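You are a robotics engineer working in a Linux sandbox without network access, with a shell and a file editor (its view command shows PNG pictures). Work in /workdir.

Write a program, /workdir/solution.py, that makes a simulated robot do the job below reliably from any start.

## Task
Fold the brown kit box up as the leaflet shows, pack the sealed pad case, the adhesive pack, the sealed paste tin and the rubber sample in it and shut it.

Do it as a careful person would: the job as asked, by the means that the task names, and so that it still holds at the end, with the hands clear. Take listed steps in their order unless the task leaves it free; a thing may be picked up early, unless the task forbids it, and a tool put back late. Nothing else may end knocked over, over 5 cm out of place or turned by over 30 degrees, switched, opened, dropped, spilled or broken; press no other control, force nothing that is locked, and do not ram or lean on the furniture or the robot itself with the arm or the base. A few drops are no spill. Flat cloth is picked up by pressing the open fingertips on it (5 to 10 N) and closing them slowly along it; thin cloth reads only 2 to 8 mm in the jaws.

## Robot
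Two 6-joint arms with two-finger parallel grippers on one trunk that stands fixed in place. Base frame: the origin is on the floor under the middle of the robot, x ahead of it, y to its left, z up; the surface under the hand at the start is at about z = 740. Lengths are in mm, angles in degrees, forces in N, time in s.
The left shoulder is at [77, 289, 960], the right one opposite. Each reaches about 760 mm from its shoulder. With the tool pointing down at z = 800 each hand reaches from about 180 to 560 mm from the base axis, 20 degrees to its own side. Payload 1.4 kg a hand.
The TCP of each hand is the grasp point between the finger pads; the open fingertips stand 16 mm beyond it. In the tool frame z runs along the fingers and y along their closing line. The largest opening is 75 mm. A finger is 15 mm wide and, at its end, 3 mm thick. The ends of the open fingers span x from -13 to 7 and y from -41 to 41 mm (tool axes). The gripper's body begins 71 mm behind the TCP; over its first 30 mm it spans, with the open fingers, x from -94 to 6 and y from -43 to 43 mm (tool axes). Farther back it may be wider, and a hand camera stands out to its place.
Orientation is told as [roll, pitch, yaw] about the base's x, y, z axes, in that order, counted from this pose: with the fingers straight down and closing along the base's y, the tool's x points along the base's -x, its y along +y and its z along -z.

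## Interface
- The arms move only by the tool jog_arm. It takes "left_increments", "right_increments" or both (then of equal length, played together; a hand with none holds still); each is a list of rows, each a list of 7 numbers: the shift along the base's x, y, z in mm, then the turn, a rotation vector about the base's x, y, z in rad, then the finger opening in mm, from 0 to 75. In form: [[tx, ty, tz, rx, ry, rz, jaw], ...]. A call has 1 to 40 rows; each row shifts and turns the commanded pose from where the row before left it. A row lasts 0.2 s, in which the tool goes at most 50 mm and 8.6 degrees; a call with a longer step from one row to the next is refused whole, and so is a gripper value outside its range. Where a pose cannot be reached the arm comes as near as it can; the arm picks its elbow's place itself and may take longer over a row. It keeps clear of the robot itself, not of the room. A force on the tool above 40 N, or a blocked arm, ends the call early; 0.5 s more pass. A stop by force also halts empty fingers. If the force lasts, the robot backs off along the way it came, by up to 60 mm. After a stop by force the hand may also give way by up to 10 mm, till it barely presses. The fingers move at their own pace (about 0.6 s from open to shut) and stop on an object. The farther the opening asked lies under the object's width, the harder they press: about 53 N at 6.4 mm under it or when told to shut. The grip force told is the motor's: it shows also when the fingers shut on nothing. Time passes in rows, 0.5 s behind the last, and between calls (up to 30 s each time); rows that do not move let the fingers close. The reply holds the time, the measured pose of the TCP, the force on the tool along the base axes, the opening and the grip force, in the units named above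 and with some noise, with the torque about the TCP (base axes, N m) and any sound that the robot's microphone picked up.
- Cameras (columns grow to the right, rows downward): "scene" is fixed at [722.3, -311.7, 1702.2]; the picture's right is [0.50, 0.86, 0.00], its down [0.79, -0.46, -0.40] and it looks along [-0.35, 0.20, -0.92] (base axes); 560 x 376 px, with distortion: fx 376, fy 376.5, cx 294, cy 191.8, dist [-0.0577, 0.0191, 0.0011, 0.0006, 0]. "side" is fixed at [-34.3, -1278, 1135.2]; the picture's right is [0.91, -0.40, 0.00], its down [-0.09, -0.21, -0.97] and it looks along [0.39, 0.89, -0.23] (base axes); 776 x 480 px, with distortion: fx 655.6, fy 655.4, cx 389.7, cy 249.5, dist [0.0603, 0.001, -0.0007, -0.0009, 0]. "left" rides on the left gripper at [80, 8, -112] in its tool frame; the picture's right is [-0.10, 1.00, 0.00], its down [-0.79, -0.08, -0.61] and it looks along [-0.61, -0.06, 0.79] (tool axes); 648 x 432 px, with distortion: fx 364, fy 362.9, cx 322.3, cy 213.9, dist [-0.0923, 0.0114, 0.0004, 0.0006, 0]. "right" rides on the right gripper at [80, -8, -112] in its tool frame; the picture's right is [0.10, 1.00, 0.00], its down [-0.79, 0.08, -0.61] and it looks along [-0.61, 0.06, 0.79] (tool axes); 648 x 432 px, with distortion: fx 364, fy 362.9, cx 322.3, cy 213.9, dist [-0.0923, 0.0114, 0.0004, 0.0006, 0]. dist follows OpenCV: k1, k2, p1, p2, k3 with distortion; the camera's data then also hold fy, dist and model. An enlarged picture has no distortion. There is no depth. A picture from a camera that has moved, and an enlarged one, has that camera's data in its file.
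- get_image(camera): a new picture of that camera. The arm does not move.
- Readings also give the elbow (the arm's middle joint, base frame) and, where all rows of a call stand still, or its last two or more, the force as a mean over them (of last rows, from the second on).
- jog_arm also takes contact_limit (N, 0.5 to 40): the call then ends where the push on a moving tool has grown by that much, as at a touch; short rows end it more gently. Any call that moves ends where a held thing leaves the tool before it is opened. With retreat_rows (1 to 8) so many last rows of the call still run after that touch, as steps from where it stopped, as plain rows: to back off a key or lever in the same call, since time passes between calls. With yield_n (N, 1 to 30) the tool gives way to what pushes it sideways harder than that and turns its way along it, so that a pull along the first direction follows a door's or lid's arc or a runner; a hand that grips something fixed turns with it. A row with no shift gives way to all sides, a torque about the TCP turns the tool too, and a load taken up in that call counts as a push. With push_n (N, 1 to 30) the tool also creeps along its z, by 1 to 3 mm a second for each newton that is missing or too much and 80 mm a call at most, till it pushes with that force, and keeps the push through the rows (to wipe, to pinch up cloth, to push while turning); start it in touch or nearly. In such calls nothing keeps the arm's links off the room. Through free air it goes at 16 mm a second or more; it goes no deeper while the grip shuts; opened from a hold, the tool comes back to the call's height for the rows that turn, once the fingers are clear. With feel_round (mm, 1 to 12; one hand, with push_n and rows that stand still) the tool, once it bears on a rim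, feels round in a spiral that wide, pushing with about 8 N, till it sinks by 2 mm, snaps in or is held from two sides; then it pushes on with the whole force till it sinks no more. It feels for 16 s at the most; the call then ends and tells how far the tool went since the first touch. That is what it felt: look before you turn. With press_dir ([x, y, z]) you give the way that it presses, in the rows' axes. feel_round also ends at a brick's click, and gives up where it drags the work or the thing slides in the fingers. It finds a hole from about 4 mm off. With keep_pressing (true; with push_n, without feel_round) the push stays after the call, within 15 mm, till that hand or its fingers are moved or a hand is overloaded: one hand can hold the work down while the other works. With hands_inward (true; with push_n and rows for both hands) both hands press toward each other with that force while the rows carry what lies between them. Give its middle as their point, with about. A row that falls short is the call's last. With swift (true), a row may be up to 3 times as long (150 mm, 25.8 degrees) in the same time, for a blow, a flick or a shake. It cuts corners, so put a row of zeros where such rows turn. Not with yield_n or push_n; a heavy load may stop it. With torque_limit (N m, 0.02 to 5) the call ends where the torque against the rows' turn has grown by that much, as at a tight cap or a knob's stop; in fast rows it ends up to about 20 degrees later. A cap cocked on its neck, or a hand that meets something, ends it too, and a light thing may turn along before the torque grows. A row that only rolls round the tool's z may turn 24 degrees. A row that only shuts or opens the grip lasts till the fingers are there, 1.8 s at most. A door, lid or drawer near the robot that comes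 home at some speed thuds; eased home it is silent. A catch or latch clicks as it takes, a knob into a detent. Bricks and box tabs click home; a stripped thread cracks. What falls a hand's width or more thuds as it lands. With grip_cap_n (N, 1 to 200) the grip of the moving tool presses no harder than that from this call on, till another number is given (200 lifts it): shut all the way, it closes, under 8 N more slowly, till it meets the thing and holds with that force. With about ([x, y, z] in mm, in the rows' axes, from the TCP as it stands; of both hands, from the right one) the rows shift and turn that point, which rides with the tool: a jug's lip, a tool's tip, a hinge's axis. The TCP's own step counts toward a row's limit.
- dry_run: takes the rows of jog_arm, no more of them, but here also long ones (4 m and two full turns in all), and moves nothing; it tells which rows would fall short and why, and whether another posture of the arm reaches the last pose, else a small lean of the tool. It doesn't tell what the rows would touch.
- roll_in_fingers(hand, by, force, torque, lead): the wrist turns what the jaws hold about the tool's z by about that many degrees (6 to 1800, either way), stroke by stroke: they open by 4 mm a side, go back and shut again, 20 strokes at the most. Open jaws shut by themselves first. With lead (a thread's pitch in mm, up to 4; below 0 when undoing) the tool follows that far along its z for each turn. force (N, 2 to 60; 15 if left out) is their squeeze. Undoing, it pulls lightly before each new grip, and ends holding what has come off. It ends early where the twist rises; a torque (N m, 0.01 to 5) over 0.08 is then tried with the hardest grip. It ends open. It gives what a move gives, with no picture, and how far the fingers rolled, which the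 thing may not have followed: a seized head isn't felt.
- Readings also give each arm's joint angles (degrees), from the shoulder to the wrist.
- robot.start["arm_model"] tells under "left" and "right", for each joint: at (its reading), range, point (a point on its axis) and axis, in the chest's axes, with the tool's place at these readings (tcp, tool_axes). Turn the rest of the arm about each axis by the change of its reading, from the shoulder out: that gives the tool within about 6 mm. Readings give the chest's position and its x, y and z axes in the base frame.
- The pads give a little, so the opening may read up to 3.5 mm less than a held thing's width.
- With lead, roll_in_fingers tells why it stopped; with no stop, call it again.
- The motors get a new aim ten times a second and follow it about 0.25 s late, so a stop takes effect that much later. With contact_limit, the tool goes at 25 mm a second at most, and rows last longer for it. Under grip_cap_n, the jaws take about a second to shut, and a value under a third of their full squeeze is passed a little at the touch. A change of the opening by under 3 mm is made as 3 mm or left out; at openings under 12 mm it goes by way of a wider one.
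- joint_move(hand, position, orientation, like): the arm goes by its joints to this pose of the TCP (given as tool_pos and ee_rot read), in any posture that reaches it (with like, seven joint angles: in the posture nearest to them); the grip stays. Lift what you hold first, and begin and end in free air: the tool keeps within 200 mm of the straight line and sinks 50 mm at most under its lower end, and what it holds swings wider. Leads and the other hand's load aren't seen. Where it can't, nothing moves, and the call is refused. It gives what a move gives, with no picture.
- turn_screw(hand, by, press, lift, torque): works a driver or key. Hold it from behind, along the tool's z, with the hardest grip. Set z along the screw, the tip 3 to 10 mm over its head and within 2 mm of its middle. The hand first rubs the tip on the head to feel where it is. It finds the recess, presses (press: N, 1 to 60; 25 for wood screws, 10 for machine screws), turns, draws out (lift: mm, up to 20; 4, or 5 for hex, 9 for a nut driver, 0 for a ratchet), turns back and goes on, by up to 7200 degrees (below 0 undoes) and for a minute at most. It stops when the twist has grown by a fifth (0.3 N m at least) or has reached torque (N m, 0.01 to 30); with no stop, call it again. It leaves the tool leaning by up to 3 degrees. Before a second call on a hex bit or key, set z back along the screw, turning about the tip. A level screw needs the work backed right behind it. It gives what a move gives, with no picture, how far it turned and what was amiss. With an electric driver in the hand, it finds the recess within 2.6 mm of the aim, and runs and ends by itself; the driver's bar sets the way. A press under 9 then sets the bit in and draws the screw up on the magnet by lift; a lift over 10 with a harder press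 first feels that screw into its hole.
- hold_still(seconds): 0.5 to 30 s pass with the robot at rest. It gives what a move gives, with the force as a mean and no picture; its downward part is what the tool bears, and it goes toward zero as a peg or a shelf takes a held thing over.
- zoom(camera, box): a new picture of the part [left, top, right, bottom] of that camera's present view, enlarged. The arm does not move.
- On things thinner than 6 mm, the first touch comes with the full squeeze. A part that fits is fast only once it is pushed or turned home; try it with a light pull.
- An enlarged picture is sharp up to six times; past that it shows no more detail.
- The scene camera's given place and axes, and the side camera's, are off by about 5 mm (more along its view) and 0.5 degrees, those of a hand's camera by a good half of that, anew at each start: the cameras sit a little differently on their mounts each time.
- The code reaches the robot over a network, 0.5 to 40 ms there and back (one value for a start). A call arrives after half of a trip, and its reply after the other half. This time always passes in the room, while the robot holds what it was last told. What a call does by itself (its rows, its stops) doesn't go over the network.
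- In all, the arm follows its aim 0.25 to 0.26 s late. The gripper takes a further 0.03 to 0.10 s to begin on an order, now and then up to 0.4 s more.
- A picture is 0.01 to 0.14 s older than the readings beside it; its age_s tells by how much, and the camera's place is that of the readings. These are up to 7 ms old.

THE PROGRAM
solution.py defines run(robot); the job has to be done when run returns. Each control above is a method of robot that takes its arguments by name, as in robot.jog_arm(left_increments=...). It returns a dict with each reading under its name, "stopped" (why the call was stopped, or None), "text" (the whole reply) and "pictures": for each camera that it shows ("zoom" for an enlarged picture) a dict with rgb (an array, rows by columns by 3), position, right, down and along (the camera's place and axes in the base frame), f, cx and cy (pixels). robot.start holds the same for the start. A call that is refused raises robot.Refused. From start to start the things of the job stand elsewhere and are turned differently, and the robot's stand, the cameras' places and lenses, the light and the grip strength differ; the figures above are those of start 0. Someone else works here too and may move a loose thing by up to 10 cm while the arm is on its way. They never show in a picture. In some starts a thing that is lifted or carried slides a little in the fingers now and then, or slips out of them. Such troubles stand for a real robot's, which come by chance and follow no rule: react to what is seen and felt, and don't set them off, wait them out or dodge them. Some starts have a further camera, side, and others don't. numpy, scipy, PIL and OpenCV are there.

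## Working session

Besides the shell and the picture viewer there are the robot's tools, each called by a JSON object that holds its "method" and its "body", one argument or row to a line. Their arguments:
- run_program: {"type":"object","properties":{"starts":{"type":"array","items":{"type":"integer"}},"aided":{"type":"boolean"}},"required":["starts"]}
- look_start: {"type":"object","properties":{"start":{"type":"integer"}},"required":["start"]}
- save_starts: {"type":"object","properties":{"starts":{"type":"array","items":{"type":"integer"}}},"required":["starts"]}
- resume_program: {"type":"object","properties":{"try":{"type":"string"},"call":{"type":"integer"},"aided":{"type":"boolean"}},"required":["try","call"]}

Start 0 reads:
time_s: 0.0
left_tool_pos: [320.8, 98.8, 950.9]
left_ee_rot: [0.4, -0.5, -0.3]
left_contact_force: [-0.6, -0.1, -0.2]
left_ft_torque: [0.0, -0.01, 0.03]
left_finger_gap: 75.0
left_grip_force: 0.0
left_joint angles: [33.7, 20.5, 0.0, 86.8, 72.4, 90.6, 33.4]
left_elbow: [153.9, 236.9, 1207.0]
right_tool_pos: [349.2, -181.3, 950.7]
right_ee_rot: [0.6, 0.0, 0.3]
right_contact_force: [0.0, 0.1, 0.1]
right_ft_torque: [-0.04, 0.01, -0.01]
right_finger_gap: 75.0
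right_grip_force: 0.1
right_joint angles: [19.4, 18.0, 0.0, 90.3, 71.5, 89.4, 19.0]
right_elbow: [156.1, -266.0, 1210.9]
chest position: [-0.1, 0.2, 960.0]
chest axes: [[1.0, -0.0002, 0.0], [0.0002, 1.0, 0.0], [0.0, 0.0, 1.0]]
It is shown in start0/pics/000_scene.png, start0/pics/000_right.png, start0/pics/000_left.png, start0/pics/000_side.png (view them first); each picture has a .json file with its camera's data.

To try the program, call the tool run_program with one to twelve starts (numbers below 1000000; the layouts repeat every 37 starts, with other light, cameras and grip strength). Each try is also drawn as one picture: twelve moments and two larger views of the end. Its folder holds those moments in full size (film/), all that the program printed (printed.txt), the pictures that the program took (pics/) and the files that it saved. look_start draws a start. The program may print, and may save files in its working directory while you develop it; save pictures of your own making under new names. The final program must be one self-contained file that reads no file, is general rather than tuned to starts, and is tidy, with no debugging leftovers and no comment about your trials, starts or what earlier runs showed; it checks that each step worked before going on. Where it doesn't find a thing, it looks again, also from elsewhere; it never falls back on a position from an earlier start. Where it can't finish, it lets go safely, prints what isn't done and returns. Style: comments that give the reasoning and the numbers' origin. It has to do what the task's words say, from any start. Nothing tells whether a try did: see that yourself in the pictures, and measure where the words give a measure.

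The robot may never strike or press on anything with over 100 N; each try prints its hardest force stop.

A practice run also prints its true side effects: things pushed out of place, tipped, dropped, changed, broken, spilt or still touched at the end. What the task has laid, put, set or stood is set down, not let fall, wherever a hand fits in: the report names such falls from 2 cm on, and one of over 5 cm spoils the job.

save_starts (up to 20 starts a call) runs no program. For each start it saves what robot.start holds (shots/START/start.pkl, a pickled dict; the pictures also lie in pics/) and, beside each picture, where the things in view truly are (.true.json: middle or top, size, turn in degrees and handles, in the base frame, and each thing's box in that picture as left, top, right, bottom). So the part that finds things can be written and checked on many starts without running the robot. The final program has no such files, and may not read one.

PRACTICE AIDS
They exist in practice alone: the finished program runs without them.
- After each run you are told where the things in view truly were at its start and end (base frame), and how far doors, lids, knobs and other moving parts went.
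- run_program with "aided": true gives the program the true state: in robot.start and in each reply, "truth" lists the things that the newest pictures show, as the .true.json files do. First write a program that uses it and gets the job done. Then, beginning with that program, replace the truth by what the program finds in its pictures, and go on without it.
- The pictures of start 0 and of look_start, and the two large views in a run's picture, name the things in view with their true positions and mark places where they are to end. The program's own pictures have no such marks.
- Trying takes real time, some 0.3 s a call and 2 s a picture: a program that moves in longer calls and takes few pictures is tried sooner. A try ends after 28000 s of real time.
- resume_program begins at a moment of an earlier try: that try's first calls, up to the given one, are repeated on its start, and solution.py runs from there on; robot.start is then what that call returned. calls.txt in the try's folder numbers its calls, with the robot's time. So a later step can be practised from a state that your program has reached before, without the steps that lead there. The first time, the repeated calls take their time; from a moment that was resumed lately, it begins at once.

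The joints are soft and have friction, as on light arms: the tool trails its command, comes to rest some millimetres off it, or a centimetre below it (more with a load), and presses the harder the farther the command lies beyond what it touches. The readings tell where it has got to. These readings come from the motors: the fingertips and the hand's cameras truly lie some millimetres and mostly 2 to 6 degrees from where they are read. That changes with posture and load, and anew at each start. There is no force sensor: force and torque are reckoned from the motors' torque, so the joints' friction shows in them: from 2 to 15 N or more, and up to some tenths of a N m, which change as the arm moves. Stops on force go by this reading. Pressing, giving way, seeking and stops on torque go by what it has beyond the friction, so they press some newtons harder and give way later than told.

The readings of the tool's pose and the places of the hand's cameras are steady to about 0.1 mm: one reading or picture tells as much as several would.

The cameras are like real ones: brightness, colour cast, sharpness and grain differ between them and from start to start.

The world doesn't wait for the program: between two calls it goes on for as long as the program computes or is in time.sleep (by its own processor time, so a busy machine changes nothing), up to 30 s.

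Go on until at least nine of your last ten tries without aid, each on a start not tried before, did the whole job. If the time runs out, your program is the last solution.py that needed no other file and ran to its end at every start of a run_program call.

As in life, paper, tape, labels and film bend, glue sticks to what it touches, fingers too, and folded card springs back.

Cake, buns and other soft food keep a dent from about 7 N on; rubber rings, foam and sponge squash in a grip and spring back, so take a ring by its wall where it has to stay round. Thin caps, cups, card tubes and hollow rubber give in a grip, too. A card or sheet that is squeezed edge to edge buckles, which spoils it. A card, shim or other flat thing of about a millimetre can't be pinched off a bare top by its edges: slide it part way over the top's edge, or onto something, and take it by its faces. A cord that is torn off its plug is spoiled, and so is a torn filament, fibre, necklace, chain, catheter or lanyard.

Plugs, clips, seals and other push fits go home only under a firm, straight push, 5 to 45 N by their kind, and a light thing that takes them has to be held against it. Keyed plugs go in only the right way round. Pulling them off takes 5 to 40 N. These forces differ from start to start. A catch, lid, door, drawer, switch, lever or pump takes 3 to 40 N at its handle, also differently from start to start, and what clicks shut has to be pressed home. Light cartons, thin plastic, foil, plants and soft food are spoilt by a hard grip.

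```bash
cd /workdir; ls -laR . | head -50; cat start0/pics/*.json; nproc; free -g; python3 --version
```

```text
.:
total 16
drwxr-xr-x  4 agent agent 4096 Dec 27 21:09 .
drwxr-xr-x 22 root  root  4096 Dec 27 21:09 ..
drwxr-xr-x  2 agent agent 4096 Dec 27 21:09 pics
drwxr-xr-x  3 agent agent 4096 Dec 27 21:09 start0

./pics:
total 8
drwxr-xr-x 2 agent agent 4096 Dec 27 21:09 .
drwxr-xr-x 4 agent agent 4096 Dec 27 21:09 ..

./start0:
total 12
drwxr-xr-x 3 agent agent 4096 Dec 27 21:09 .
drwxr-xr-x 4 agent agent 4096 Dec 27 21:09 ..
drwxr-xr-x 2 agent agent 4096 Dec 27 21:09 pics

./start0/pics:
total 1508
drwxr-xr-x 2 agent agent   4096 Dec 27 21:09 .
drwxr-xr-x 3 agent agent   4096 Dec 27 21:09 ..
-rw-r--r-- 1 agent agent    274 Jan  1  1970 000_left.json
-rw-r--r-- 1 agent agent 362975 Jan  1  1970 000_left.png
-rw-r--r-- 1 agent agent    275 Jan  1  1970 000_right.json
-rw-r--r-- 1 agent agent 342912 Jan  1  1970 000_right.png
-rw-r--r-- 1 agent agent    272 Jan  1  1970 000_scene.json
-rw-r--r-- 1 agent agent 306343 Jan  1  1970 000_scene.png
-rw-r--r-- 1 agent agent    273 Jan  1  1970 000_side.json
-rw-r--r-- 1 agent agent 500182 Jan  1  1970 000_side.png
{"position": [239.8, 106.9, 1061.6], "right": [0.1044, 0.9945, 0.0079], "down": [0.7814, -0.0869, 0.618], "along": [0.6152, -0.0583, -0.7861], "f": 364.0, "cx": 322.3, "cy": 213.9, "fy": 362.9, "dist": [-0.0923, 0.0114, 0.0004, 0.0006, 0], "model": "radial", "age_s": 0.107}{"position": [268.0, -191.3, 1062.7], "right": [-0.1016, 0.9948, 0.0109], "down": [0.7874, 0.0737, 0.6121], "along": [0.6081, 0.0709, -0.7907], "f": 364.0, "cx": 322.3, "cy": 213.9, "fy": 362.9, "dist": [-0.0923, 0.0114, 0.0004, 0.0006, 0], "model": "radial", "age_s": 0.122}{"position": [722.3, -311.7, 1702.2], "right": [0.503, 0.8643, 0.0], "down":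 [0.7921, -0.4609, -0.4003], "along": [-0.346, 0.2013, -0.9164], "f": 376.0, "cx": 294.0, "cy": 191.8, "fy": 376.5, "dist": [-0.0577, 0.0191, 0.0011, 0.0006, 0], "model": "radial", "age_s": 0.114}{"position": [-34.3, -1278.0, 1135.2], "right": [0.9144, -0.4048, 0.0], "down": [-0.0923, -0.2085, -0.9737], "along": [0.3941, 0.8903, -0.228], "f": 655.6, "cx": 389.7, "cy": 249.5, "fy": 655.4, "dist": [0.0603, 0.001, -0.0007, -0.0009, 0], "model": "radial", "age_s": 0.1}2
               total        used        free      shared  buff/cache   available
Mem:               3           0           3           0           0           3
Swap:              0           0           0
Python 3.13.15
```

View /workdir/start0/pics/000_scene.png

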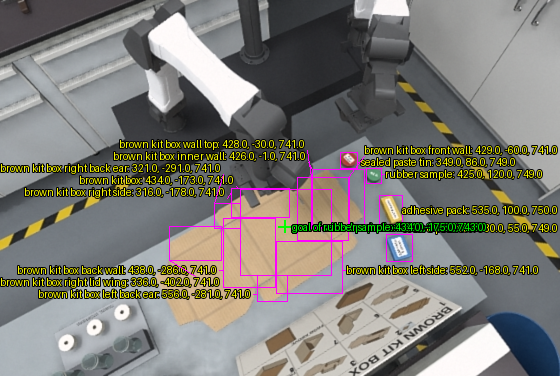

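View /workdir/start0/pics/000_right.png

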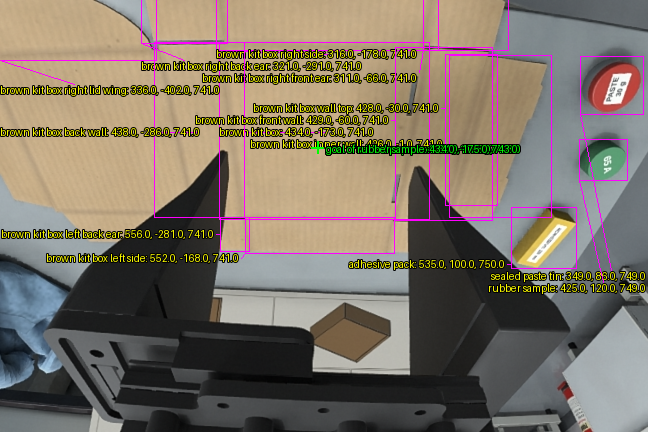

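View /workdir/start0/pics/000_left.png

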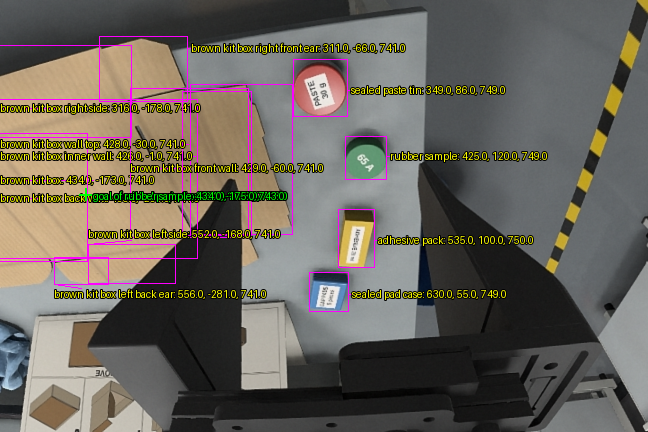

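View /workdir/start0/pics/000_side.png

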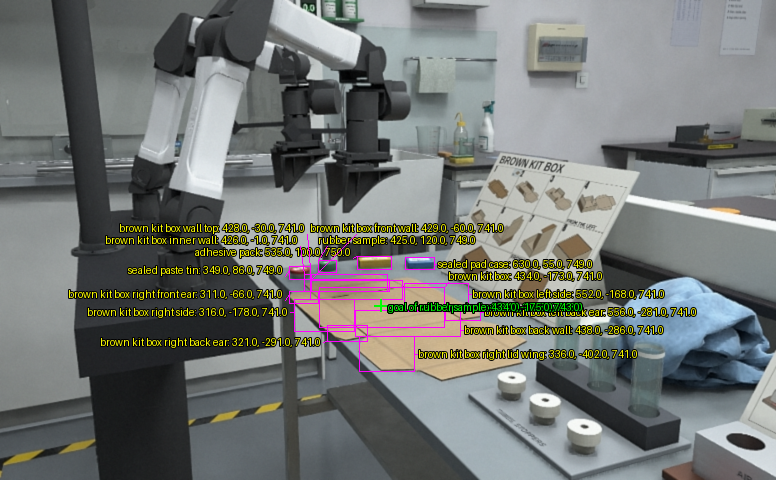

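{"method": "save_starts", "body": {
  "starts": [0,1,2,3,4,5,6,7,8,9,10,11,12,13,14,15,16,17,18,19]
}}

```text
shots/0: start.pkl, pics/000_scene.true.json, pics/000_right.true.json, pics/000_left.true.json, pics/000_side.true.json
shots/1: start.pkl, pics/000_scene.true.json, pics/000_right.true.json, pics/000_left.true.json, pics/000_side.true.json
shots/2: start.pkl, pics/000_scene.true.json, pics/000_right.true.json, pics/000_left.true.json, pics/000_side.true.json
shots/3: start.pkl, pics/000_scene.true.json, pics/000_right.true.json, pics/000_left.true.json, pics/000_side.true.json
shots/4: start.pkl, pics/000_scene.true.json, pics/000_right.true.json, pics/000_left.true.json, pics/000_side.true.json
shots/5: start.pkl, pics/000_scene.true.json, pics/000_right.true.json, pics/000_left.true.json, pics/000_side.true.json
shots/6: start.pkl, pics/000_scene.true.json, pics/000_right.true.json, pics/000_left.true.json, pics/000_side.true.json
shots/7: start.pkl, pics/000_scene.true.json, pics/000_right.true.json, pics/000_left.true.json, pics/000_side.true.json
shots/8: start.pkl, pics/000_scene.true.json, pics/000_right.true.json, pics/000_left.true.json, pics/000_side.true.json
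shots/9: start.pkl, pics/000_scene.true.json, pics/000_right.true.json, pics/000_left.true.json, pics/000_side.true.json
shots/10: start.pkl, pics/000_scene.true.json, pics/000_right.true.json, pics/000_left.true.json, pics/000_side.true.json
shots/11: start.pkl, pics/000_scene.true.json, pics/000_right.true.json, pics/000_left.true.json, pics/000_side.true.json
shots/12: start.pkl, pics/000_scene.true.json, pics/000_right.true.json, pics/000_left.true.json, pics/000_side.true.json
shots/13: start.pkl, pics/000_scene.true.json, pics/000_right.true.json, pics/000_left.true.json, pics/000_side.true.json
shots/14: start.pkl, pics/000_scene.true.json, pics/000_right.true.json, pics/000_left.true.json, pics/000_side.true.json
shots/15: start.pkl, pics/000_scene.true.json, pics/000_right.true.json, pics/000_left.true.json, pics/000_side.true.json
shots/16: start.pkl, pics/000_scene.true.json, pics/000_right.true.json, pics/000_left.true.json, pics/000_side.true.json
shots/17: start.pkl, pics/000_scene.true.json, pics/000_right.true.json, pics/000_left.true.json, pics/000_side.true.json
shots/18: start.pkl, pics/000_scene.true.json, pics/000_right.true.json, pics/000_left.true.json, pics/000_side.true.json
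shots/19: start.pkl, pics/000_scene.true.json, pics/000_right.true.json, pics/000_left.true.json, pics/000_side.true.json
```

```bash
cd /workdir; ls shots/0 shots/0/pics; python3 - <<'E'
import pickle,json
s=pickle.load(open('shots/0/start.pkl','rb'))
for k,v in s.items():
    if k=='pictures':
        for c,p in v.items(): print(c,{a:(b.shape if hasattr(b,'shape') else b) for a,b in p.items()})
    else: print(k,':',v)
for c in ['scene','right','left','side']:
    print(c)
    t=json.load(open(f'shots/0/pics/000_{c}.true.json'))
    if isinstance(t,list):
        for x in t: print(x)
    else: print(json.dumps(t))
E
```

```text
shots/0:
pics
start.pkl

shots/0/pics:
000_left.json
000_left.png
000_left.true.json
000_right.json
000_right.png
000_right.true.json
000_scene.json
000_scene.png
000_scene.true.json
000_side.json
000_side.png
000_side.true.json
stopped : None
text : time_s: 0.0
left_tool_pos: [320.8, 98.8, 950.9]
left_ee_rot: [0.4, -0.5, -0.3]
left_contact_force: [-0.6, -0.1, -0.2]
left_ft_torque: [0.0, -0.01, 0.03]
left_finger_gap: 75.0
left_grip_force: 0.0
left_joint angles: [33.7, 20.5, 0.0, 86.8, 72.4, 90.6, 33.4]
left_elbow: [153.9, 236.9, 1207.0]
right_tool_pos: [349.2, -181.3, 950.7]
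right_ee_rot: [0.6, 0.0, 0.3]
right_contact_force: [0.0, 0.1, 0.1]
right_ft_torque: [-0.04, 0.01, -0.01]
right_finger_gap: 75.0
right_grip_force: 0.1
right_joint angles: [19.4, 18.0, 0.0, 90.3, 71.5, 89.4, 19.0]
right_elbow: [156.1, -266.0, 1210.9]
chest position: [-0.1, 0.2, 960.0]
chest axes: [[1.0, -0.0002, 0.0], [0.0002, 1.0, 0.0], [0.0, 0.0, 1.0]]
time_s : 0.0
left_tool_pos : [320.8, 98.8, 950.9]
left_ee_rot : [0.4, -0.5, -0.3]
left_contact_force : [-0.6, -0.1, -0.2]
left_ft_torque : [0.0, -0.01, 0.03]
left_finger_gap : 75.0
left_grip_force : 0.0
left_joint angles : [33.7, 20.5, 0.0, 86.8, 72.4, 90.6, 33.4]
left_elbow : [153.9, 236.9, 1207.0]
right_tool_pos : [349.2, -181.3, 950.7]
right_ee_rot : [0.6, 0.0, 0.3]
right_contact_force : [0.0, 0.1, 0.1]
right_ft_torque : [-0.04, 0.01, -0.01]
right_finger_gap : 75.0
right_grip_force : 0.1
right_joint angles : [19.4, 18.0, 0.0, 90.3, 71.5, 89.4, 19.0]
right_elbow : [156.1, -266.0, 1210.9]
chest position : [-0.1, 0.2, 960.0]
chest axes : [[1.0, -0.0002, 0.0], [0.0002, 1.0, 0.0], [0.0, 0.0, 1.0]]
scene {'position': (3,), 'right': (3,), 'down': (3,), 'along': (3,), 'f': 376.0, 'cx': 294.0, 'cy': 191.8, 'fy': 376.5, 'dist': (5,), 'model': 'radial', 'age_s': 0.114, 'rgb': (376, 560, 3)}
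right {'position': (3,), 'right': (3,), 'down': (3,), 'along': (3,), 'f': 364.0, 'cx': 322.3, 'cy': 213.9, 'fy': 362.9, 'dist': (5,), 'model': 'radial', 'age_s': 0.122, 'rgb': (432, 648, 3)}
left {'position': (3,), 'right': (3,), 'down': (3,), 'along': (3,), 'f': 364.0, 'cx': 322.3, 'cy': 213.9, 'fy': 362.9, 'dist': (5,), 'model': 'radial', 'age_s': 0.107, 'rgb': (432, 648, 3)}
side {'position': (3,), 'right': (3,), 'down': (3,), 'along': (3,), 'f': 655.6, 'cx': 389.7, 'cy': 249.5, 'fy': 655.4, 'dist': (5,), 'model': 'radial', 'age_s': 0.1, 'rgb': (480, 776, 3)}
arm_model : {'left': {'at': [33.71, 20.53, 0.0, 86.83, 72.44, 90.59, 33.42], 'range': [[-148.0, 173.0], [-88.0, 118.0], [0.0, 0.0], [2.0, 175.0], [-88.0, 88.0], [2.0, 178.0], [-118.0, 118.0]], 'point': [[60.0, 300.0, -40.9], [76.6, 288.9, 0.0], [76.6, 288.9, 0.0], [153.7, 237.5, 247.2], [363.1, 97.8, 231.4], [396.2, 75.8, 157.5], [363.6, 97.9, 122.1]], 'axis': [[0.0, 0.0, -1.0], [0.5549, 0.8319, 0.0], [0.0, 0.0, 0.0], [0.5549, 0.8319, 0.0], [0.5549, 0.8319, 0.0], [0.8319, -0.5549, 0.0034], [-0.0085, -0.0067, 0.9999]], 'slides': [False, False, False, False, False, False, False], 'tcp': [320.7, 99.0, -9.3], 'tool_axes': [[-1.0, 0.0049, -0.0085], [0.0049, 1.0, 0.0067], [0.0085, 0.0067, -0.9999]]}, 'right': {'at': [19.37, 18.05, 0.0, 90.29, 71.51, 89.41, 19.02], 'range': [[-148.0, 173.0], [-88.0, 118.0], [0.0, 0.0], [2.0, 175.0], [-88.0, 88.0], [2.0, 178.0], [-118.0, 118.0]], 'point': [[60.0, -300.0, -40.9], [78.9, -293.3, 0.0], [78.9, -293.3, 0.0], [156.0, -266.2, 251.0], [393.2, -182.8, 230.9], [430.7, -169.6, 157.0], [393.4, -182.4, 121.6]], 'axis': [[0.0, 0.0, 1.0], [-0.3318, 0.9434, 0.0], [0.0, 0.0, 0.0], [-0.3318, 0.9434, 0.0], [-0.3318, 0.9434, 0.0], [-0.9434, -0.3317, -0.0027], [-0.0009, 0.0106, -0.9999]], 'slides':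 [False, False, False, False, False, False, False], 'tcp': [349.3, -181.3, -9.4], 'tool_axes': [[-1.0, -0.0063, 0.0008], [-0.0063, 0.9999, 0.0106], [-0.0009, 0.0106, -0.9999]]}}
scene
{"time_s": 0.0, "things": [{"name": "brown kit box", "centre": [434.0, -173.0, 741.0], "size": [183.0, 173.0, 3.0], "yaw": -178.0, "tilt": 0, "foot_top_z": [740.0, 743.0], "box": [240, 189, 331, 275]}, {"name": "sealed pad case", "centre": [630.0, 55.0, 749.0], "size": [62.0, 46.0, 18.0], "yaw": 165.0, "tilt": 0, "foot_top_z": [740.0, 758.0], "box": [386, 234, 412, 261]}, {"name": "brown kit box inside", "top": [434.0, -175.0, 743.0], "size": [156.0, 136.0], "yaw": -178.0}, {"name": "adhesive pack", "centre": [535.0, 100.0, 750.0], "size": [75.0, 32.0, 20.0], "yaw": -12.0, "tilt": 0, "foot_top_z": [740.0, 760.0], "box": [379, 195, 402, 225]}, {"name": "sealed paste tin", "centre": [349.0, 86.0, 749.0], "size": [46.0, 46.0, 19.0], "yaw": -170.0, "tilt": 0, "foot_top_z": [740.0, 759.0], "box": [340, 152, 357, 168]}, {"name": "rubber sample", "centre": [425.0, 120.0, 749.0], "size": [40.0, 40.0, 18.0], "yaw": 32.0, "tilt": 0, "foot_top_z": [740.0, 758.0], "box": [366, 168, 381, 183]}, {"name": "brown kit box right side", "centre": [316.0, -178.0, 741.0], "moves": "turns", "axis": [-0.04, 1.0, 0.0], "pivot": [342.0, -177.0, 741.0], "now": 0.0, "shut_open": [90.0, 0.0], "box": [231, 188, 289, 217]}, {"name": "brown kit box right back ear", "centre": [321.0, -291.0, 741.0], "handles": [[326.0, -313.0, 741.0]], "moves": "turns", "axis": [-1.0, -0.04, 0.0], "pivot": [319.0, -261.0, 741.0], "now": 0.0, "shut_open": [90.0, 0.0], "box": [214, 203, 240, 228]}, {"name": "brown kit box right front ear", "centre": [311.0, -66.0, 741.0], "handles": [[314.0, -43.0, 741.0]], "moves": "turns", "axis": [1.0, 0.04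, 0.0], "pivot": [311.0, -95.0, 741.0], "now": -0.0, "shut_open": [90.0, 0.0]}, {"name": "brown kit box back wall", "centre": [438.0, -286.0, 741.0], "moves": "turns", "axis": [-1.0, -0.04, 0.0], "pivot": [437.0, -260.0, 741.0], "now": -0.0, "shut_open": [90.0, 0.0], "box": [223, 218, 275, 287]}, {"name": "brown kit box inner wall", "centre": [426.0, -1.0, 741.0], "handles": [[425.0, 17.0, 741.0]], "moves": "turns", "axis": [1.0, 0.04, 0.0], "pivot": [427.0, -27.0, 741.0], "now": -0.0, "shut_open": [90.0, 0.0], "box": [312, 169, 364, 227]}, {"name": "brown kit box front wall", "centre": [429.0, -60.0, 741.0], "moves": "turns", "axis": [1.0, 0.04, 0.0], "pivot": [430.0, -87.0, 741.0], "now": -0.0, "shut_open": [90.0, 0.0], "box": [297, 177, 348, 240]}, {"name": "brown kit box wall top", "centre": [428.0, -30.0, 741.0], "moves": "turns", "axis": [1.0, 0.04, 0.0], "pivot": [428.0, -34.0, 741.0], "now": -0.0, "shut_open": [90.0, 0.0], "box": [311, 177, 349, 228]}, {"name": "brown kit box left side", "centre": [552.0, -168.0, 741.0], "moves": "turns", "axis": [0.04, -1.0, 0.0], "pivot": [525.0, -169.0, 741.0], "now": 0.0, "shut_open": [90.0, 0.0], "box": [276, 241, 342, 293]}, {"name": "brown kit box right lid wing", "centre": [336.0, -402.0, 741.0], "handles": [[320.0, -415.0, 741.0]], "moves": "turns", "axis": [-0.04, 1.0, 0.0], "pivot": [356.0, -398.0, 741.0], "now": 0.0, "shut_open": [90.0, 0.0], "box": [169, 226, 221, 260]}, {"name": "brown kit box left back ear", "centre": [556.0, -281.0, 741.0], "handles": [[547.0, -304.0, 741.0]], "moves": "turns", "axis": [-1.0, -0.04, 0.0], "pivot": [556.0, -251.0, 741.0], "now": 0.0, "shut_open": [90.0, 0.0], "box": [257, 275, 287, 301]}]}
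right
{"time_s": 0.0, "things": [{"name": "brown kit box", "centre": [434.0, -173.0, 741.0], "size": [183.0, 173.0, 3.0], "yaw": -178.0, "tilt": 0, "foot_top_z": [740.0, 743.0], "box": [219, 42, 429, 219]}, {"name": "sealed pad case", "centre": [630.0, 55.0, 749.0], "size": [62.0, 46.0, 18.0], "yaw": 165.0, "tilt": 0, "foot_top_z": [740.0, 758.0]}, {"name": "brown kit box inside", "top": [434.0, -175.0, 743.0], "size": [156.0, 136.0], "yaw": -178.0}, {"name": "adhesive pack", "centre": [535.0, 100.0, 750.0], "size": [75.0, 32.0, 20.0], "yaw": -12.0, "tilt": 0, "foot_top_z": [740.0, 760.0], "box": [511, 207, 576, 268]}, {"name": "sealed paste tin", "centre": [349.0, 86.0, 749.0], "size": [46.0, 46.0, 19.0], "yaw": -170.0, "tilt": 0, "foot_top_z": [740.0, 759.0], "box": [580, 56, 643, 114]}, {"name": "rubber sample", "centre": [425.0, 120.0, 749.0], "size": [40.0, 40.0, 18.0], "yaw": 32.0, "tilt": 0, "foot_top_z": [740.0, 758.0], "box": [579, 139, 627, 180]}, {"name": "brown kit box right side", "centre": [316.0, -178.0, 741.0], "moves": "turns", "axis": [-0.04, 1.0, 0.0], "pivot": [342.0, -177.0, 741.0], "now": 0.0, "shut_open": [90.0, 0.0], "box": [216, -20, 438, 50]}, {"name": "brown kit box right back ear", "centre": [321.0, -291.0, 741.0], "handles": [[326.0, -313.0, 741.0]], "moves": "turns", "axis": [-1.0, -0.04, 0.0], "pivot": [319.0, -261.0, 741.0], "now": 0.0, "shut_open": [90.0, 0.0], "box": [141, -20, 227, 43]}, {"name": "brown kit box right front ear", "centre": [311.0, -66.0, 741.0], "handles": [[314.0, -43.0, 741.0]], "moves": "turns", "axis": [1.0, 0.04, 0.0], "pivot": [311.0, -95.0, 741.0], "now": -0.0, "shut_open": [90.0, 0.0], "box": [423, -18, 508, 50]}, {"name": "brown kit box back wall", "centre": [438.0, -286.0, 741.0], "moves": "turns", "axis": [-1.0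, -0.04, 0.0], "pivot": [437.0, -260.0, 741.0], "now": -0.0, "shut_open": [90.0, 0.0], "box": [154, 42, 244, 217]}, {"name": "brown kit box inner wall", "centre": [426.0, -1.0, 741.0], "handles": [[425.0, 17.0, 741.0]], "moves": "turns", "axis": [1.0, 0.04, 0.0], "pivot": [427.0, -27.0, 741.0], "now": -0.0, "shut_open": [90.0, 0.0], "box": [449, 55, 551, 217]}, {"name": "brown kit box front wall", "centre": [429.0, -60.0, 741.0], "moves": "turns", "axis": [1.0, 0.04, 0.0], "pivot": [430.0, -87.0, 741.0], "now": -0.0, "shut_open": [90.0, 0.0], "box": [395, 47, 492, 220]}, {"name": "brown kit box wall top", "centre": [428.0, -30.0, 741.0], "moves": "turns", "axis": [1.0, 0.04, 0.0], "pivot": [428.0, -34.0, 741.0], "now": -0.0, "shut_open": [90.0, 0.0], "box": [445, 54, 497, 205]}, {"name": "brown kit box left side", "centre": [552.0, -168.0, 741.0], "moves": "turns", "axis": [0.04, -1.0, 0.0], "pivot": [525.0, -169.0, 741.0], "now": 0.0, "shut_open": [90.0, 0.0], "box": [245, 217, 394, 253]}, {"name": "brown kit box right lid wing", "centre": [336.0, -402.0, 741.0], "handles": [[320.0, -415.0, 741.0]], "moves": "turns", "axis": [-0.04, 1.0, 0.0], "pivot": [356.0, -398.0, 741.0], "now": 0.0, "shut_open": [90.0, 0.0], "box": [-7, -14, 156, 60]}, {"name": "brown kit box left back ear", "centre": [556.0, -281.0, 741.0], "handles": [[547.0, -304.0, 741.0]], "moves": "turns", "axis": [-1.0, -0.04, 0.0], "pivot": [556.0, -251.0, 741.0], "now": 0.0, "shut_open": [90.0, 0.0], "box": [220, 217, 249, 251]}]}
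left
{"time_s": 0.0, "things": [{"name": "brown kit box", "centre": [434.0, -173.0, 741.0], "size": [183.0, 173.0, 3.0], "yaw": -178.0, "tilt": 0, "foot_top_z": [740.0, 743.0], "box": [-11, 99, 197, 258]}, {"name": "sealed pad case", "centre": [630.0, 55.0, 749.0], "size": [62.0, 46.0, 18.0], "yaw": 165.0, "tilt": 0, "foot_top_z": [740.0, 758.0], "box": [309, 272, 348, 311]}, {"name": "brown kit box inside", "top": [434.0, -175.0, 743.0], "size": [156.0, 136.0], "yaw": -178.0}, {"name": "adhesive pack", "centre": [535.0, 100.0, 750.0], "size": [75.0, 32.0, 20.0], "yaw": -12.0, "tilt": 0, "foot_top_z": [740.0, 760.0], "box": [338, 209, 374, 267]}, {"name": "sealed paste tin", "centre": [349.0, 86.0, 749.0], "size": [46.0, 46.0, 19.0], "yaw": -170.0, "tilt": 0, "foot_top_z": [740.0, 759.0], "box": [293, 59, 347, 116]}, {"name": "rubber sample", "centre": [425.0, 120.0, 749.0], "size": [40.0, 40.0, 18.0], "yaw": 32.0, "tilt": 0, "foot_top_z": [740.0, 758.0], "box": [345, 136, 386, 179]}, {"name": "brown kit box right side", "centre": [316.0, -178.0, 741.0], "moves": "turns", "axis": [-0.04, 1.0, 0.0], "pivot": [342.0, -177.0, 741.0], "now": 0.0, "shut_open": [90.0, 0.0], "box": [-11, 45, 131, 137]}, {"name": "brown kit box right back ear", "centre": [321.0, -291.0, 741.0], "handles": [[326.0, -313.0, 741.0]], "moves": "turns", "axis": [-1.0, -0.04, 0.0], "pivot": [319.0, -261.0, 741.0], "now": 0.0, "shut_open": [90.0, 0.0]}, {"name": "brown kit box right front ear", "centre": [311.0, -66.0, 741.0], "handles": [[314.0, -43.0, 741.0]], "moves": "turns", "axis": [1.0, 0.04, 0.0], "pivot": [311.0, -95.0, 741.0], "now": -0.0, "shut_open": [90.0, 0.0], "box": [99, 36, 187, 101]}, {"name": "brown kit box back wall", "centre": [438.0, -286.0, 741.0], "moves": "turns", "axis": [-1.0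, -0.04, 0.0], "pivot": [437.0, -260.0, 741.0], "now": -0.0, "shut_open": [90.0, 0.0], "box": [-12, 133, 87, 261]}, {"name": "brown kit box inner wall", "centre": [426.0, -1.0, 741.0], "handles": [[425.0, 17.0, 741.0]], "moves": "turns", "axis": [1.0, 0.04, 0.0], "pivot": [427.0, -27.0, 741.0], "now": -0.0, "shut_open": [90.0, 0.0], "box": [190, 84, 292, 234]}, {"name": "brown kit box front wall", "centre": [429.0, -60.0, 741.0], "moves": "turns", "axis": [1.0, 0.04, 0.0], "pivot": [430.0, -87.0, 741.0], "now": -0.0, "shut_open": [90.0, 0.0], "box": [130, 88, 248, 237]}, {"name": "brown kit box wall top", "centre": [428.0, -30.0, 741.0], "moves": "turns", "axis": [1.0, 0.04, 0.0], "pivot": [428.0, -34.0, 741.0], "now": -0.0, "shut_open": [90.0, 0.0], "box": [182, 91, 251, 235]}, {"name": "brown kit box left side", "centre": [552.0, -168.0, 741.0], "moves": "turns", "axis": [0.04, -1.0, 0.0], "pivot": [525.0, -169.0, 741.0], "now": 0.0, "shut_open": [90.0, 0.0], "box": [88, 244, 175, 283]}, {"name": "brown kit box right lid wing", "centre": [336.0, -402.0, 741.0], "handles": [[320.0, -415.0, 741.0]], "moves": "turns", "axis": [-0.04, 1.0, 0.0], "pivot": [356.0, -398.0, 741.0], "now": 0.0, "shut_open": [90.0, 0.0]}, {"name": "brown kit box left back ear", "centre": [556.0, -281.0, 741.0], "handles": [[547.0, -304.0, 741.0]], "moves": "turns", "axis": [-1.0, -0.04, 0.0], "pivot": [556.0, -251.0, 741.0], "now": 0.0, "shut_open": [90.0, 0.0], "box": [54, 257, 108, 284]}]}
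side
{"time_s": 0.0, "things": [{"name": "brown kit box", "centre": [434.0, -173.0, 741.0], "size": [183.0, 173.0, 3.0], "yaw": -178.0, "tilt": 0, "foot_top_z": [740.0, 743.0], "box": [319, 287, 444, 327]}, {"name": "sealed pad case", "centre": [630.0, 55.0, 749.0], "size": [62.0, 46.0, 18.0], "yaw": 165.0, "tilt": 0, "foot_top_z": [740.0, 758.0], "box": [405, 257, 434, 269]}, {"name": "brown kit box inside", "top": [434.0, -175.0, 743.0], "size": [156.0, 136.0], "yaw": -178.0}, {"name": "adhesive pack", "centre": [535.0, 100.0, 750.0], "size": [75.0, 32.0, 20.0], "yaw": -12.0, "tilt": 0, "foot_top_z": [740.0, 760.0], "box": [357, 256, 391, 269]}, {"name": "sealed paste tin", "centre": [349.0, 86.0, 749.0], "size": [46.0, 46.0, 19.0], "yaw": -170.0, "tilt": 0, "foot_top_z": [740.0, 759.0], "box": [289, 266, 310, 279]}, {"name": "rubber sample", "centre": [425.0, 120.0, 749.0], "size": [40.0, 40.0, 18.0], "yaw": 32.0, "tilt": 0, "foot_top_z": [740.0, 758.0], "box": [318, 260, 336, 272]}, {"name": "brown kit box right side", "centre": [316.0, -178.0, 741.0], "moves": "turns", "axis": [-0.04, 1.0, 0.0], "pivot": [342.0, -177.0, 741.0], "now": 0.0, "shut_open": [90.0, 0.0], "box": [294, 299, 354, 331]}, {"name": "brown kit box right back ear", "centre": [321.0, -291.0, 741.0], "handles": [[326.0, -313.0, 741.0]], "moves": "turns", "axis": [-1.0, -0.04, 0.0], "pivot": [319.0, -261.0, 741.0], "now": 0.0, "shut_open": [90.0, 0.0], "box": [327, 325, 367, 341]}, {"name": "brown kit box right front ear", "centre": [311.0, -66.0, 741.0], "handles": [[314.0, -43.0, 741.0]], "moves": "turns", "axis": [1.0, 0.04, 0.0], "pivot": [311.0, -95.0, 741.0], "now": -0.0, "shut_open": [90.0, 0.0], "box": [289, 291, 318, 303]}, {"name": "brown kit box back wall", "centre": [438.0, -286.0, 741.0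], "moves": "turns", "axis": [-1.0, -0.04, 0.0], "pivot": [437.0, -260.0, 741.0], "now": -0.0, "shut_open": [90.0, 0.0], "box": [355, 310, 460, 336]}, {"name": "brown kit box inner wall", "centre": [426.0, -1.0, 741.0], "handles": [[425.0, 17.0, 741.0]], "moves": "turns", "axis": [1.0, 0.04, 0.0], "pivot": [427.0, -27.0, 741.0], "now": -0.0, "shut_open": [90.0, 0.0], "box": [304, 274, 387, 291]}, {"name": "brown kit box front wall", "centre": [429.0, -60.0, 741.0], "moves": "turns", "axis": [1.0, 0.04, 0.0], "pivot": [430.0, -87.0, 741.0], "now": -0.0, "shut_open": [90.0, 0.0], "box": [310, 280, 402, 299]}, {"name": "brown kit box wall top", "centre": [428.0, -30.0, 741.0], "moves": "turns", "axis": [1.0, 0.04, 0.0], "pivot": [428.0, -34.0, 741.0], "now": -0.0, "shut_open": [90.0, 0.0], "box": [311, 279, 389, 291]}, {"name": "brown kit box left side", "centre": [552.0, -168.0, 741.0], "moves": "turns", "axis": [0.04, -1.0, 0.0], "pivot": [525.0, -169.0, 741.0], "now": 0.0, "shut_open": [90.0, 0.0], "box": [404, 283, 468, 311]}, {"name": "brown kit box right lid wing", "centre": [336.0, -402.0, 741.0], "handles": [[320.0, -415.0, 741.0]], "moves": "turns", "axis": [-0.04, 1.0, 0.0], "pivot": [356.0, -398.0, 741.0], "now": 0.0, "shut_open": [90.0, 0.0], "box": [359, 336, 414, 371]}, {"name": "brown kit box left back ear", "centre": [556.0, -281.0, 741.0], "handles": [[547.0, -304.0, 741.0]], "moves": "turns", "axis": [-1.0, -0.04, 0.0], "pivot": [556.0, -251.0, 741.0], "now": 0.0, "shut_open": [90.0, 0.0], "box": [445, 306, 480, 320]}]}
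```

{"method": "save_starts", "body": {
  "starts": [20,21,22,23,24,25,26,27,28,29,30,31,32,33,34,35,36]
}}

```text
shots/20: start.pkl, pics/000_scene.true.json, pics/000_right.true.json, pics/000_left.true.json, pics/000_side.true.json
shots/21: start.pkl, pics/000_scene.true.json, pics/000_right.true.json, pics/000_left.true.json, pics/000_side.true.json
shots/22: start.pkl, pics/000_scene.true.json, pics/000_right.true.json, pics/000_left.true.json, pics/000_side.true.json
shots/23: start.pkl, pics/000_scene.true.json, pics/000_right.true.json, pics/000_left.true.json, pics/000_side.true.json
shots/24: start.pkl, pics/000_scene.true.json, pics/000_right.true.json, pics/000_left.true.json, pics/000_side.true.json
shots/25: start.pkl, pics/000_scene.true.json, pics/000_right.true.json, pics/000_left.true.json, pics/000_side.true.json
shots/26: start.pkl, pics/000_scene.true.json, pics/000_right.true.json, pics/000_left.true.json, pics/000_side.true.json
shots/27: start.pkl, pics/000_scene.true.json, pics/000_right.true.json, pics/000_left.true.json, pics/000_side.true.json
shots/28: start.pkl, pics/000_scene.true.json, pics/000_right.true.json, pics/000_left.true.json, pics/000_side.true.json
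shots/29: start.pkl, pics/000_scene.true.json, pics/000_right.true.json, pics/000_left.true.json, pics/000_side.true.json
shots/30: start.pkl, pics/000_scene.true.json, pics/000_right.true.json, pics/000_left.true.json, pics/000_side.true.json
shots/31: start.pkl, pics/000_scene.true.json, pics/000_right.true.json, pics/000_left.true.json, pics/000_side.true.json
shots/32: start.pkl, pics/000_scene.true.json, pics/000_right.true.json, pics/000_left.true.json, pics/000_side.true.json
shots/33: start.pkl, pics/000_scene.true.json, pics/000_right.true.json, pics/000_left.true.json, pics/000_side.true.json
shots/34: start.pkl, pics/000_scene.true.json, pics/000_right.true.json, pics/000_left.true.json, pics/000_side.true.json
shots/35: start.pkl, pics/000_scene.true.json, pics/000_right.true.json, pics/000_left.true.json, pics/000_side.true.json
shots/36: start.pkl, pics/000_scene.true.json, pics/000_right.true.json, pics/000_left.true.json, pics/000_side.true.json
```

```bash
cd /workdir; python3 - <<'E'
import pickle,json,glob,numpy as np,cv2
for i in range(37):
    s=pickle.load(open(f'shots/{i}/start.pkl','rb'))
    th={}
    for f in glob.glob(f'shots/{i}/pics/*.true.json'):
        for t in json.load(open(f))['things']: th[t['name']]=t
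    b=th['brown kit box']
    o=' '.join(f"{n.split()[1][:4]}{tuple(int(x) for x in th[n]['centre'][:2])}{int(th[n]['yaw'])}" if n in th else 'none' for n in ['sealed pad case','adhesive pack','sealed paste tin','rubber sample'])
    print(i,[int(x) for x in b['centre']],[int(x) for x in b['size']],int(b['yaw']),o,len(s['pictures']))
ims=[]
for i in range(12):
    s=pickle.load(open(f'shots/{i}/start.pkl','rb'))
    ims.append(s['pictures']['scene']['rgb'])
m=np.vstack([np.hstack(ims[r*3:r*3+3]) for r in range(4)])
cv2.imwrite('/tmp/m.png',m[...,::-1])
E
```

```text
0 [434, -173, 741] [183, 173, 3] -178 pad(630, 55)165 pack(535, 100)-12 past(349, 86)-170 samp(425, 120)32 4
1 [487, -228, 741] [183, 173, 3] -161 pad(615, 25)4 pack(528, 100)77 past(696, 97)-62 samp(408, 78)-39 4
2 [380, -113, 741] [183, 173, 3] -169 pad(457, 150)-32 pack(468, 217)0 past(298, 150)-46 samp(366, 211)94 4
3 [410, -85, 741] [183, 173, 3] 177 pad(373, 201)-108 pack(505, 221)-160 past(285, 125)11 samp(611, 147)38 4
4 [342, -186, 741] [183, 173, 3] -172 pad(298, 89)-176 pack(560, 117)-146 past(388, 95)-46 samp(506, 6)-172 4
5 [395, -190, 741] [183, 173, 3] 165 pad(430, 73)-163 pack(551, 139)76 past(329, 84)125 samp(585, 33)-10 4
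6 [435, -67, 741] [183, 173, 3] 166 pad(502, 233)-55 pack(631, 197)160 past(605, 276)-88 samp(396, 252)-115 4
7 [404, -225, 741] [183, 173, 3] 170 pad(486, 6)-83 pack(309, 53)146 past(575, 67)96 samp(416, 8)-25 4
8 [367, -127, 741] [183, 173, 3] 162 pad(493, 134)45 pack(385, 173)-73 past(254, 153)1 samp(270, 235)-53 4
9 [427, -192, 741] [183, 173, 3] -167 pad(510, 47)-4 pack(635, 62)16 past(424, 122)-58 samp(369, 49)111 4
10 [435, -178, 741] [183, 173, 3] 176 pad(399, 112)16 pack(533, 130)-118 past(428, 191)109 samp(672, 111)-36 4
11 [403, -174, 741] [183, 173, 3] 145 pad(450, 86)147 pack(633, 199)-162 past(363, 70)165 samp(547, 133)40 4
12 [446, -69, 741] [183, 173, 3] -176 pad(529, 179)-23 pack(509, 275)19 past(419, 253)-60 samp(367, 172)27 4
13 [413, -274, 741] [183, 173, 3] -173 pad(527, -57)4 pack(299, -75)0 past(273, -12)165 samp(431, -11)73 4
14 [442, -72, 741] [183, 173, 3] 171 pad(504, 173)-11 pack(633, 221)64 past(424, 191)-102 samp(347, 202)-113 4
15 [440, -104, 741] [183, 173, 3] -165 pad(519, 195)-69 pack(595, 146)-108 past(388, 151)-37 samp(346, 225)179 4
16 [397, -194, 741] [183, 173, 3] 180 pad(445, 61)17 pack(576, 88)80 past(350, 85)73 samp(282, 67)94 4
17 [504, -156, 741] [183, 173, 3] 177 pad(574, 105)-8 pack(533, 189)-121 past(427, 161)160 samp(702, 97)-42 4
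18 [349, -91, 741] [183, 173, 3] -171 pad(481, 112)-6 pack(507, 228)123 past(290, 160)-19 samp(359, 265)125 4
19 [460, -237, 741] [183, 173, 3] 150 pad(405, -2)-73 pack(502, 68)128 past(411, 107)39 samp(654, 72)-179 4
20 [418, -260, 741] [183, 173, 3] 171 pad(560, 0)103 pack(324, 24)93 past(463, -14)110 samp(420, 76)-45 4
21 [432, -239, 741] [183, 173, 3] 170 pad(430, 61)137 pack(551, 1)138 past(329, 17)84 samp(334, 94)-6 4
22 [344, -228, 741] [183, 173, 3] 179 pad(319, 46)1 pack(547, 44)-42 past(254, 127)61 samp(464, 116)148 4
23 [490, -192, 741] [183, 173, 3] -178 pad(528, 65)-178 pack(661, 81)33 past(648, 171)44 samp(438, 61)-13 4
24 [401, -66, 741] [183, 173, 3] 164 pad(557, 274)-110 pack(378, 232)109 past(305, 242)9 samp(476, 182)-118 4
25 [510, -188, 741] [183, 173, 3] 148 pad(571, 57)175 pack(675, 135)-150 past(444, 36)-93 samp(459, 116)-12 4
26 [443, -145, 741] [183, 173, 3] 174 pad(429, 115)80 pack(618, 131)-28 past(523, 97)95 samp(287, 146)-153 4
27 [498, -229, 741] [183, 173, 3] 156 pad(506, 41)-11 pack(625, 90)-74 past(421, 51)-6 samp(390, 137)82 4
28 [410, -86, 741] [183, 173, 3] -175 pad(635, 190)-23 pack(467, 186)-124 past(330, 158)-53 samp(335, 227)5 4
29 [475, -53, 741] [183, 173, 3] -176 pad(564, 198)-162 pack(663, 242)-79 past(439, 271)13 samp(439, 186)134 4
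30 [528, -64, 741] [183, 173, 3] 162 pad(622, 206)-58 pack(506, 211)-1 past(507, 148)145 samp(418, 168)150 4
31 [380, -146, 741] [183, 173, 3] 176 pad(418, 90)-123 pack(290, 137)-70 past(588, 136)-30 samp(509, 174)-164 4
32 [421, -223, 741] [183, 173, 3] -177 pad(496, 28)-20 pack(583, 109)-16 past(406, 83)94 samp(342, 51)-106 4
33 [395, -208, 741] [183, 173, 3] 160 pad(507, 35)76 pack(636, 83)-141 past(348, 70)-6 samp(280, 130)110 4
34 [414, -182, 741] [183, 173, 3] 180 pad(451, 66)-91 pack(369, 106)78 past(290, 124)-57 samp(479, 168)69 4
35 [452, -202, 741] [183, 173, 3] 162 pad(395, 119)166 pack(675, 61)65 past(362, 14)-155 samp(547, 105)87 4
36 [324, -185, 741] [183, 173, 3] 175 pad(418, 95)-1 pack(561, 42)-157 past(328, 81)50 samp(228, -3)-67 4
```

View /tmp/m.png

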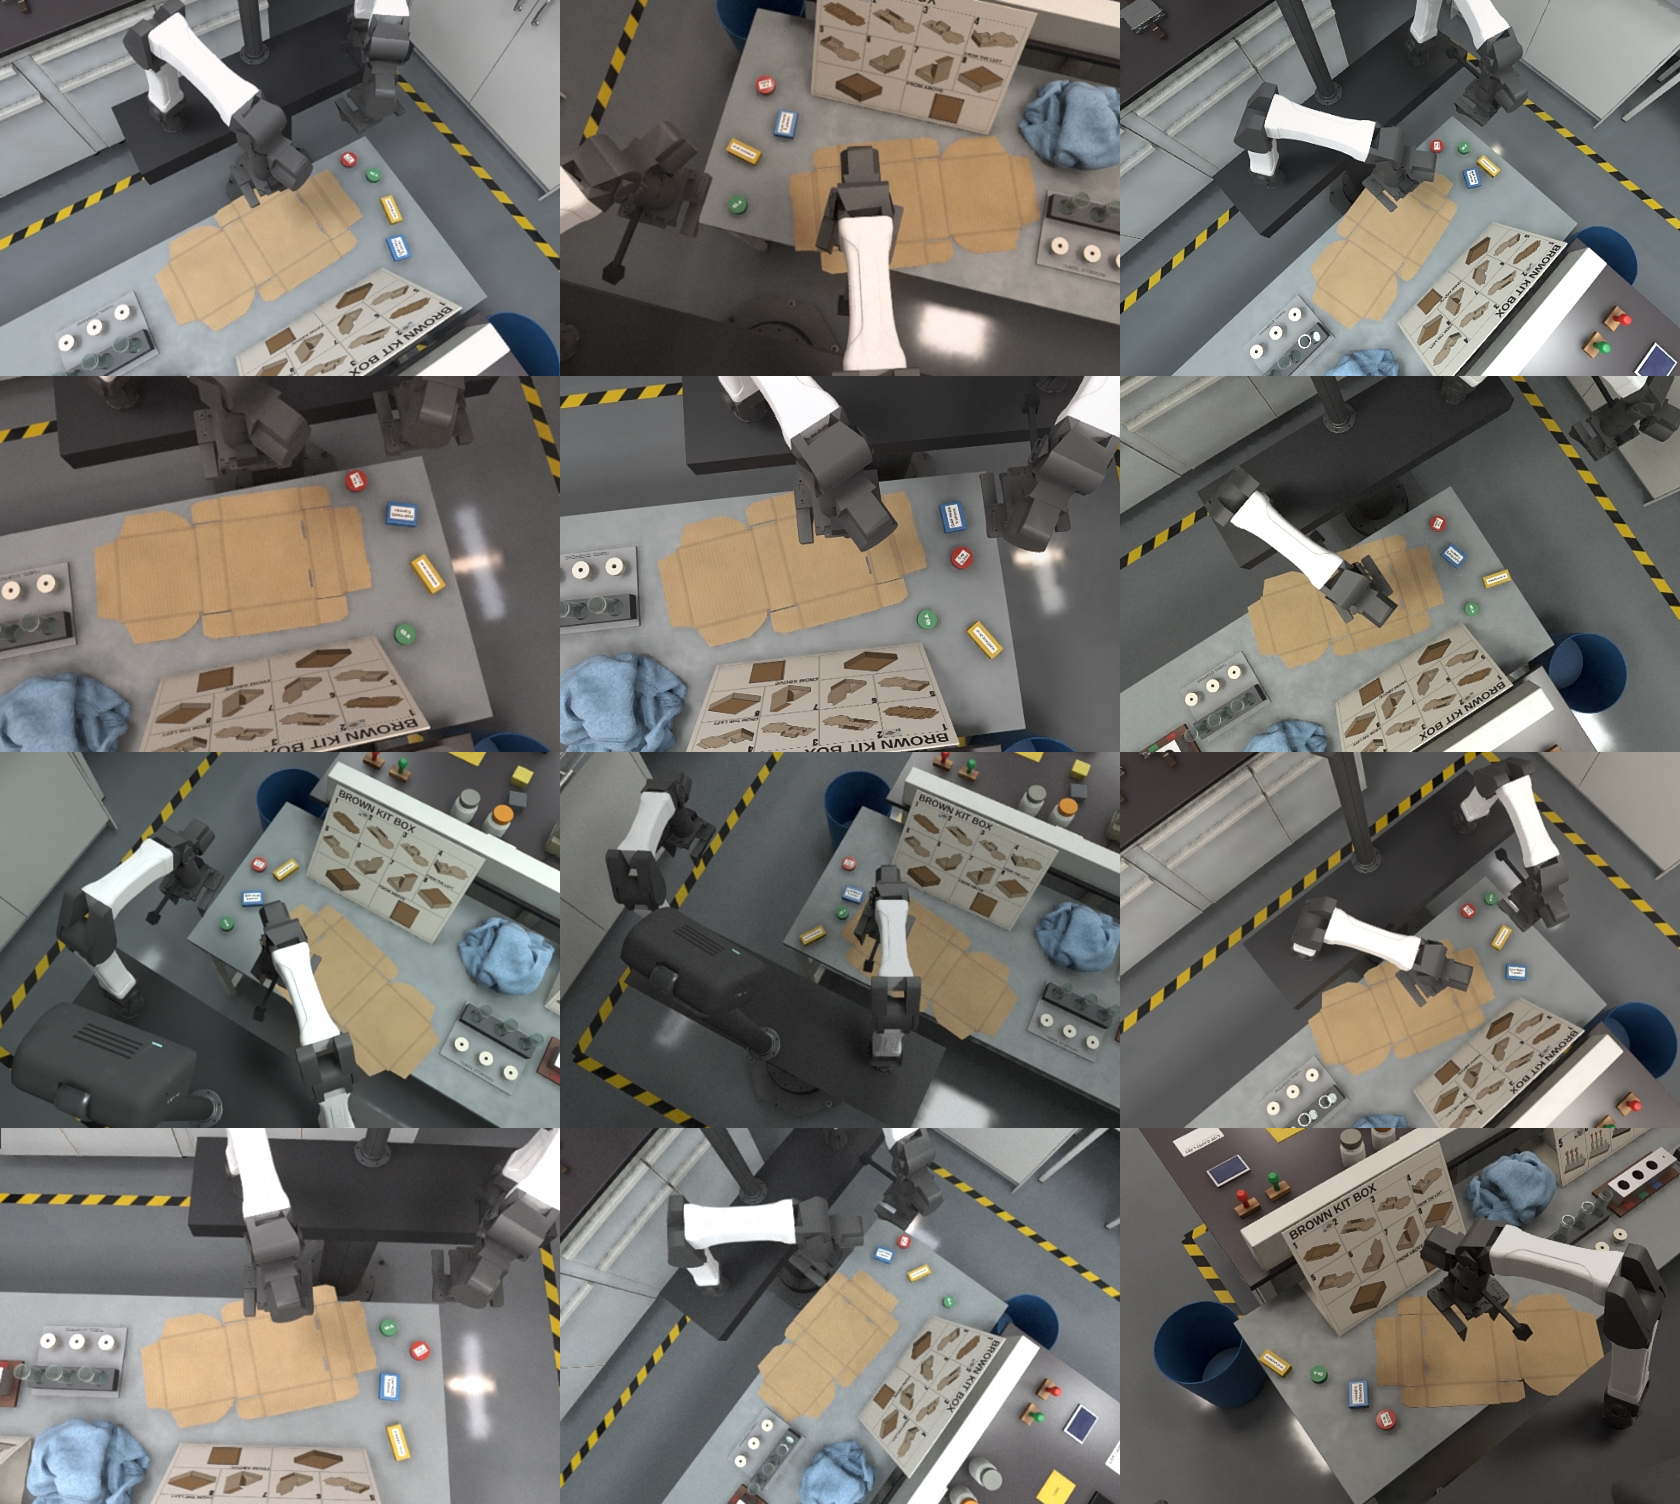

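```bash
cd /workdir; cat > solution.py <<'E'
import numpy as np, cv2
def run(robot):
    r=robot.zoom(camera='scene',box=[300,30,490,190])
    print(r['text'])
    r=robot.zoom(camera='scene',box=[320,40,410,120])
    r=robot.zoom(camera='scene',box=[390,60,490,150])
    r=robot.jog_arm(right_increments=[[0,-30,10,0,0,0,75]]*8)
    print(r['text']); print(r.keys(), r['pictures'].keys())
    r=robot.zoom(camera='scene',box=[250,140,450,340])
    r=robot.get_image(camera='side')
    print(r['text'])
E
```

```text
(no output)
```

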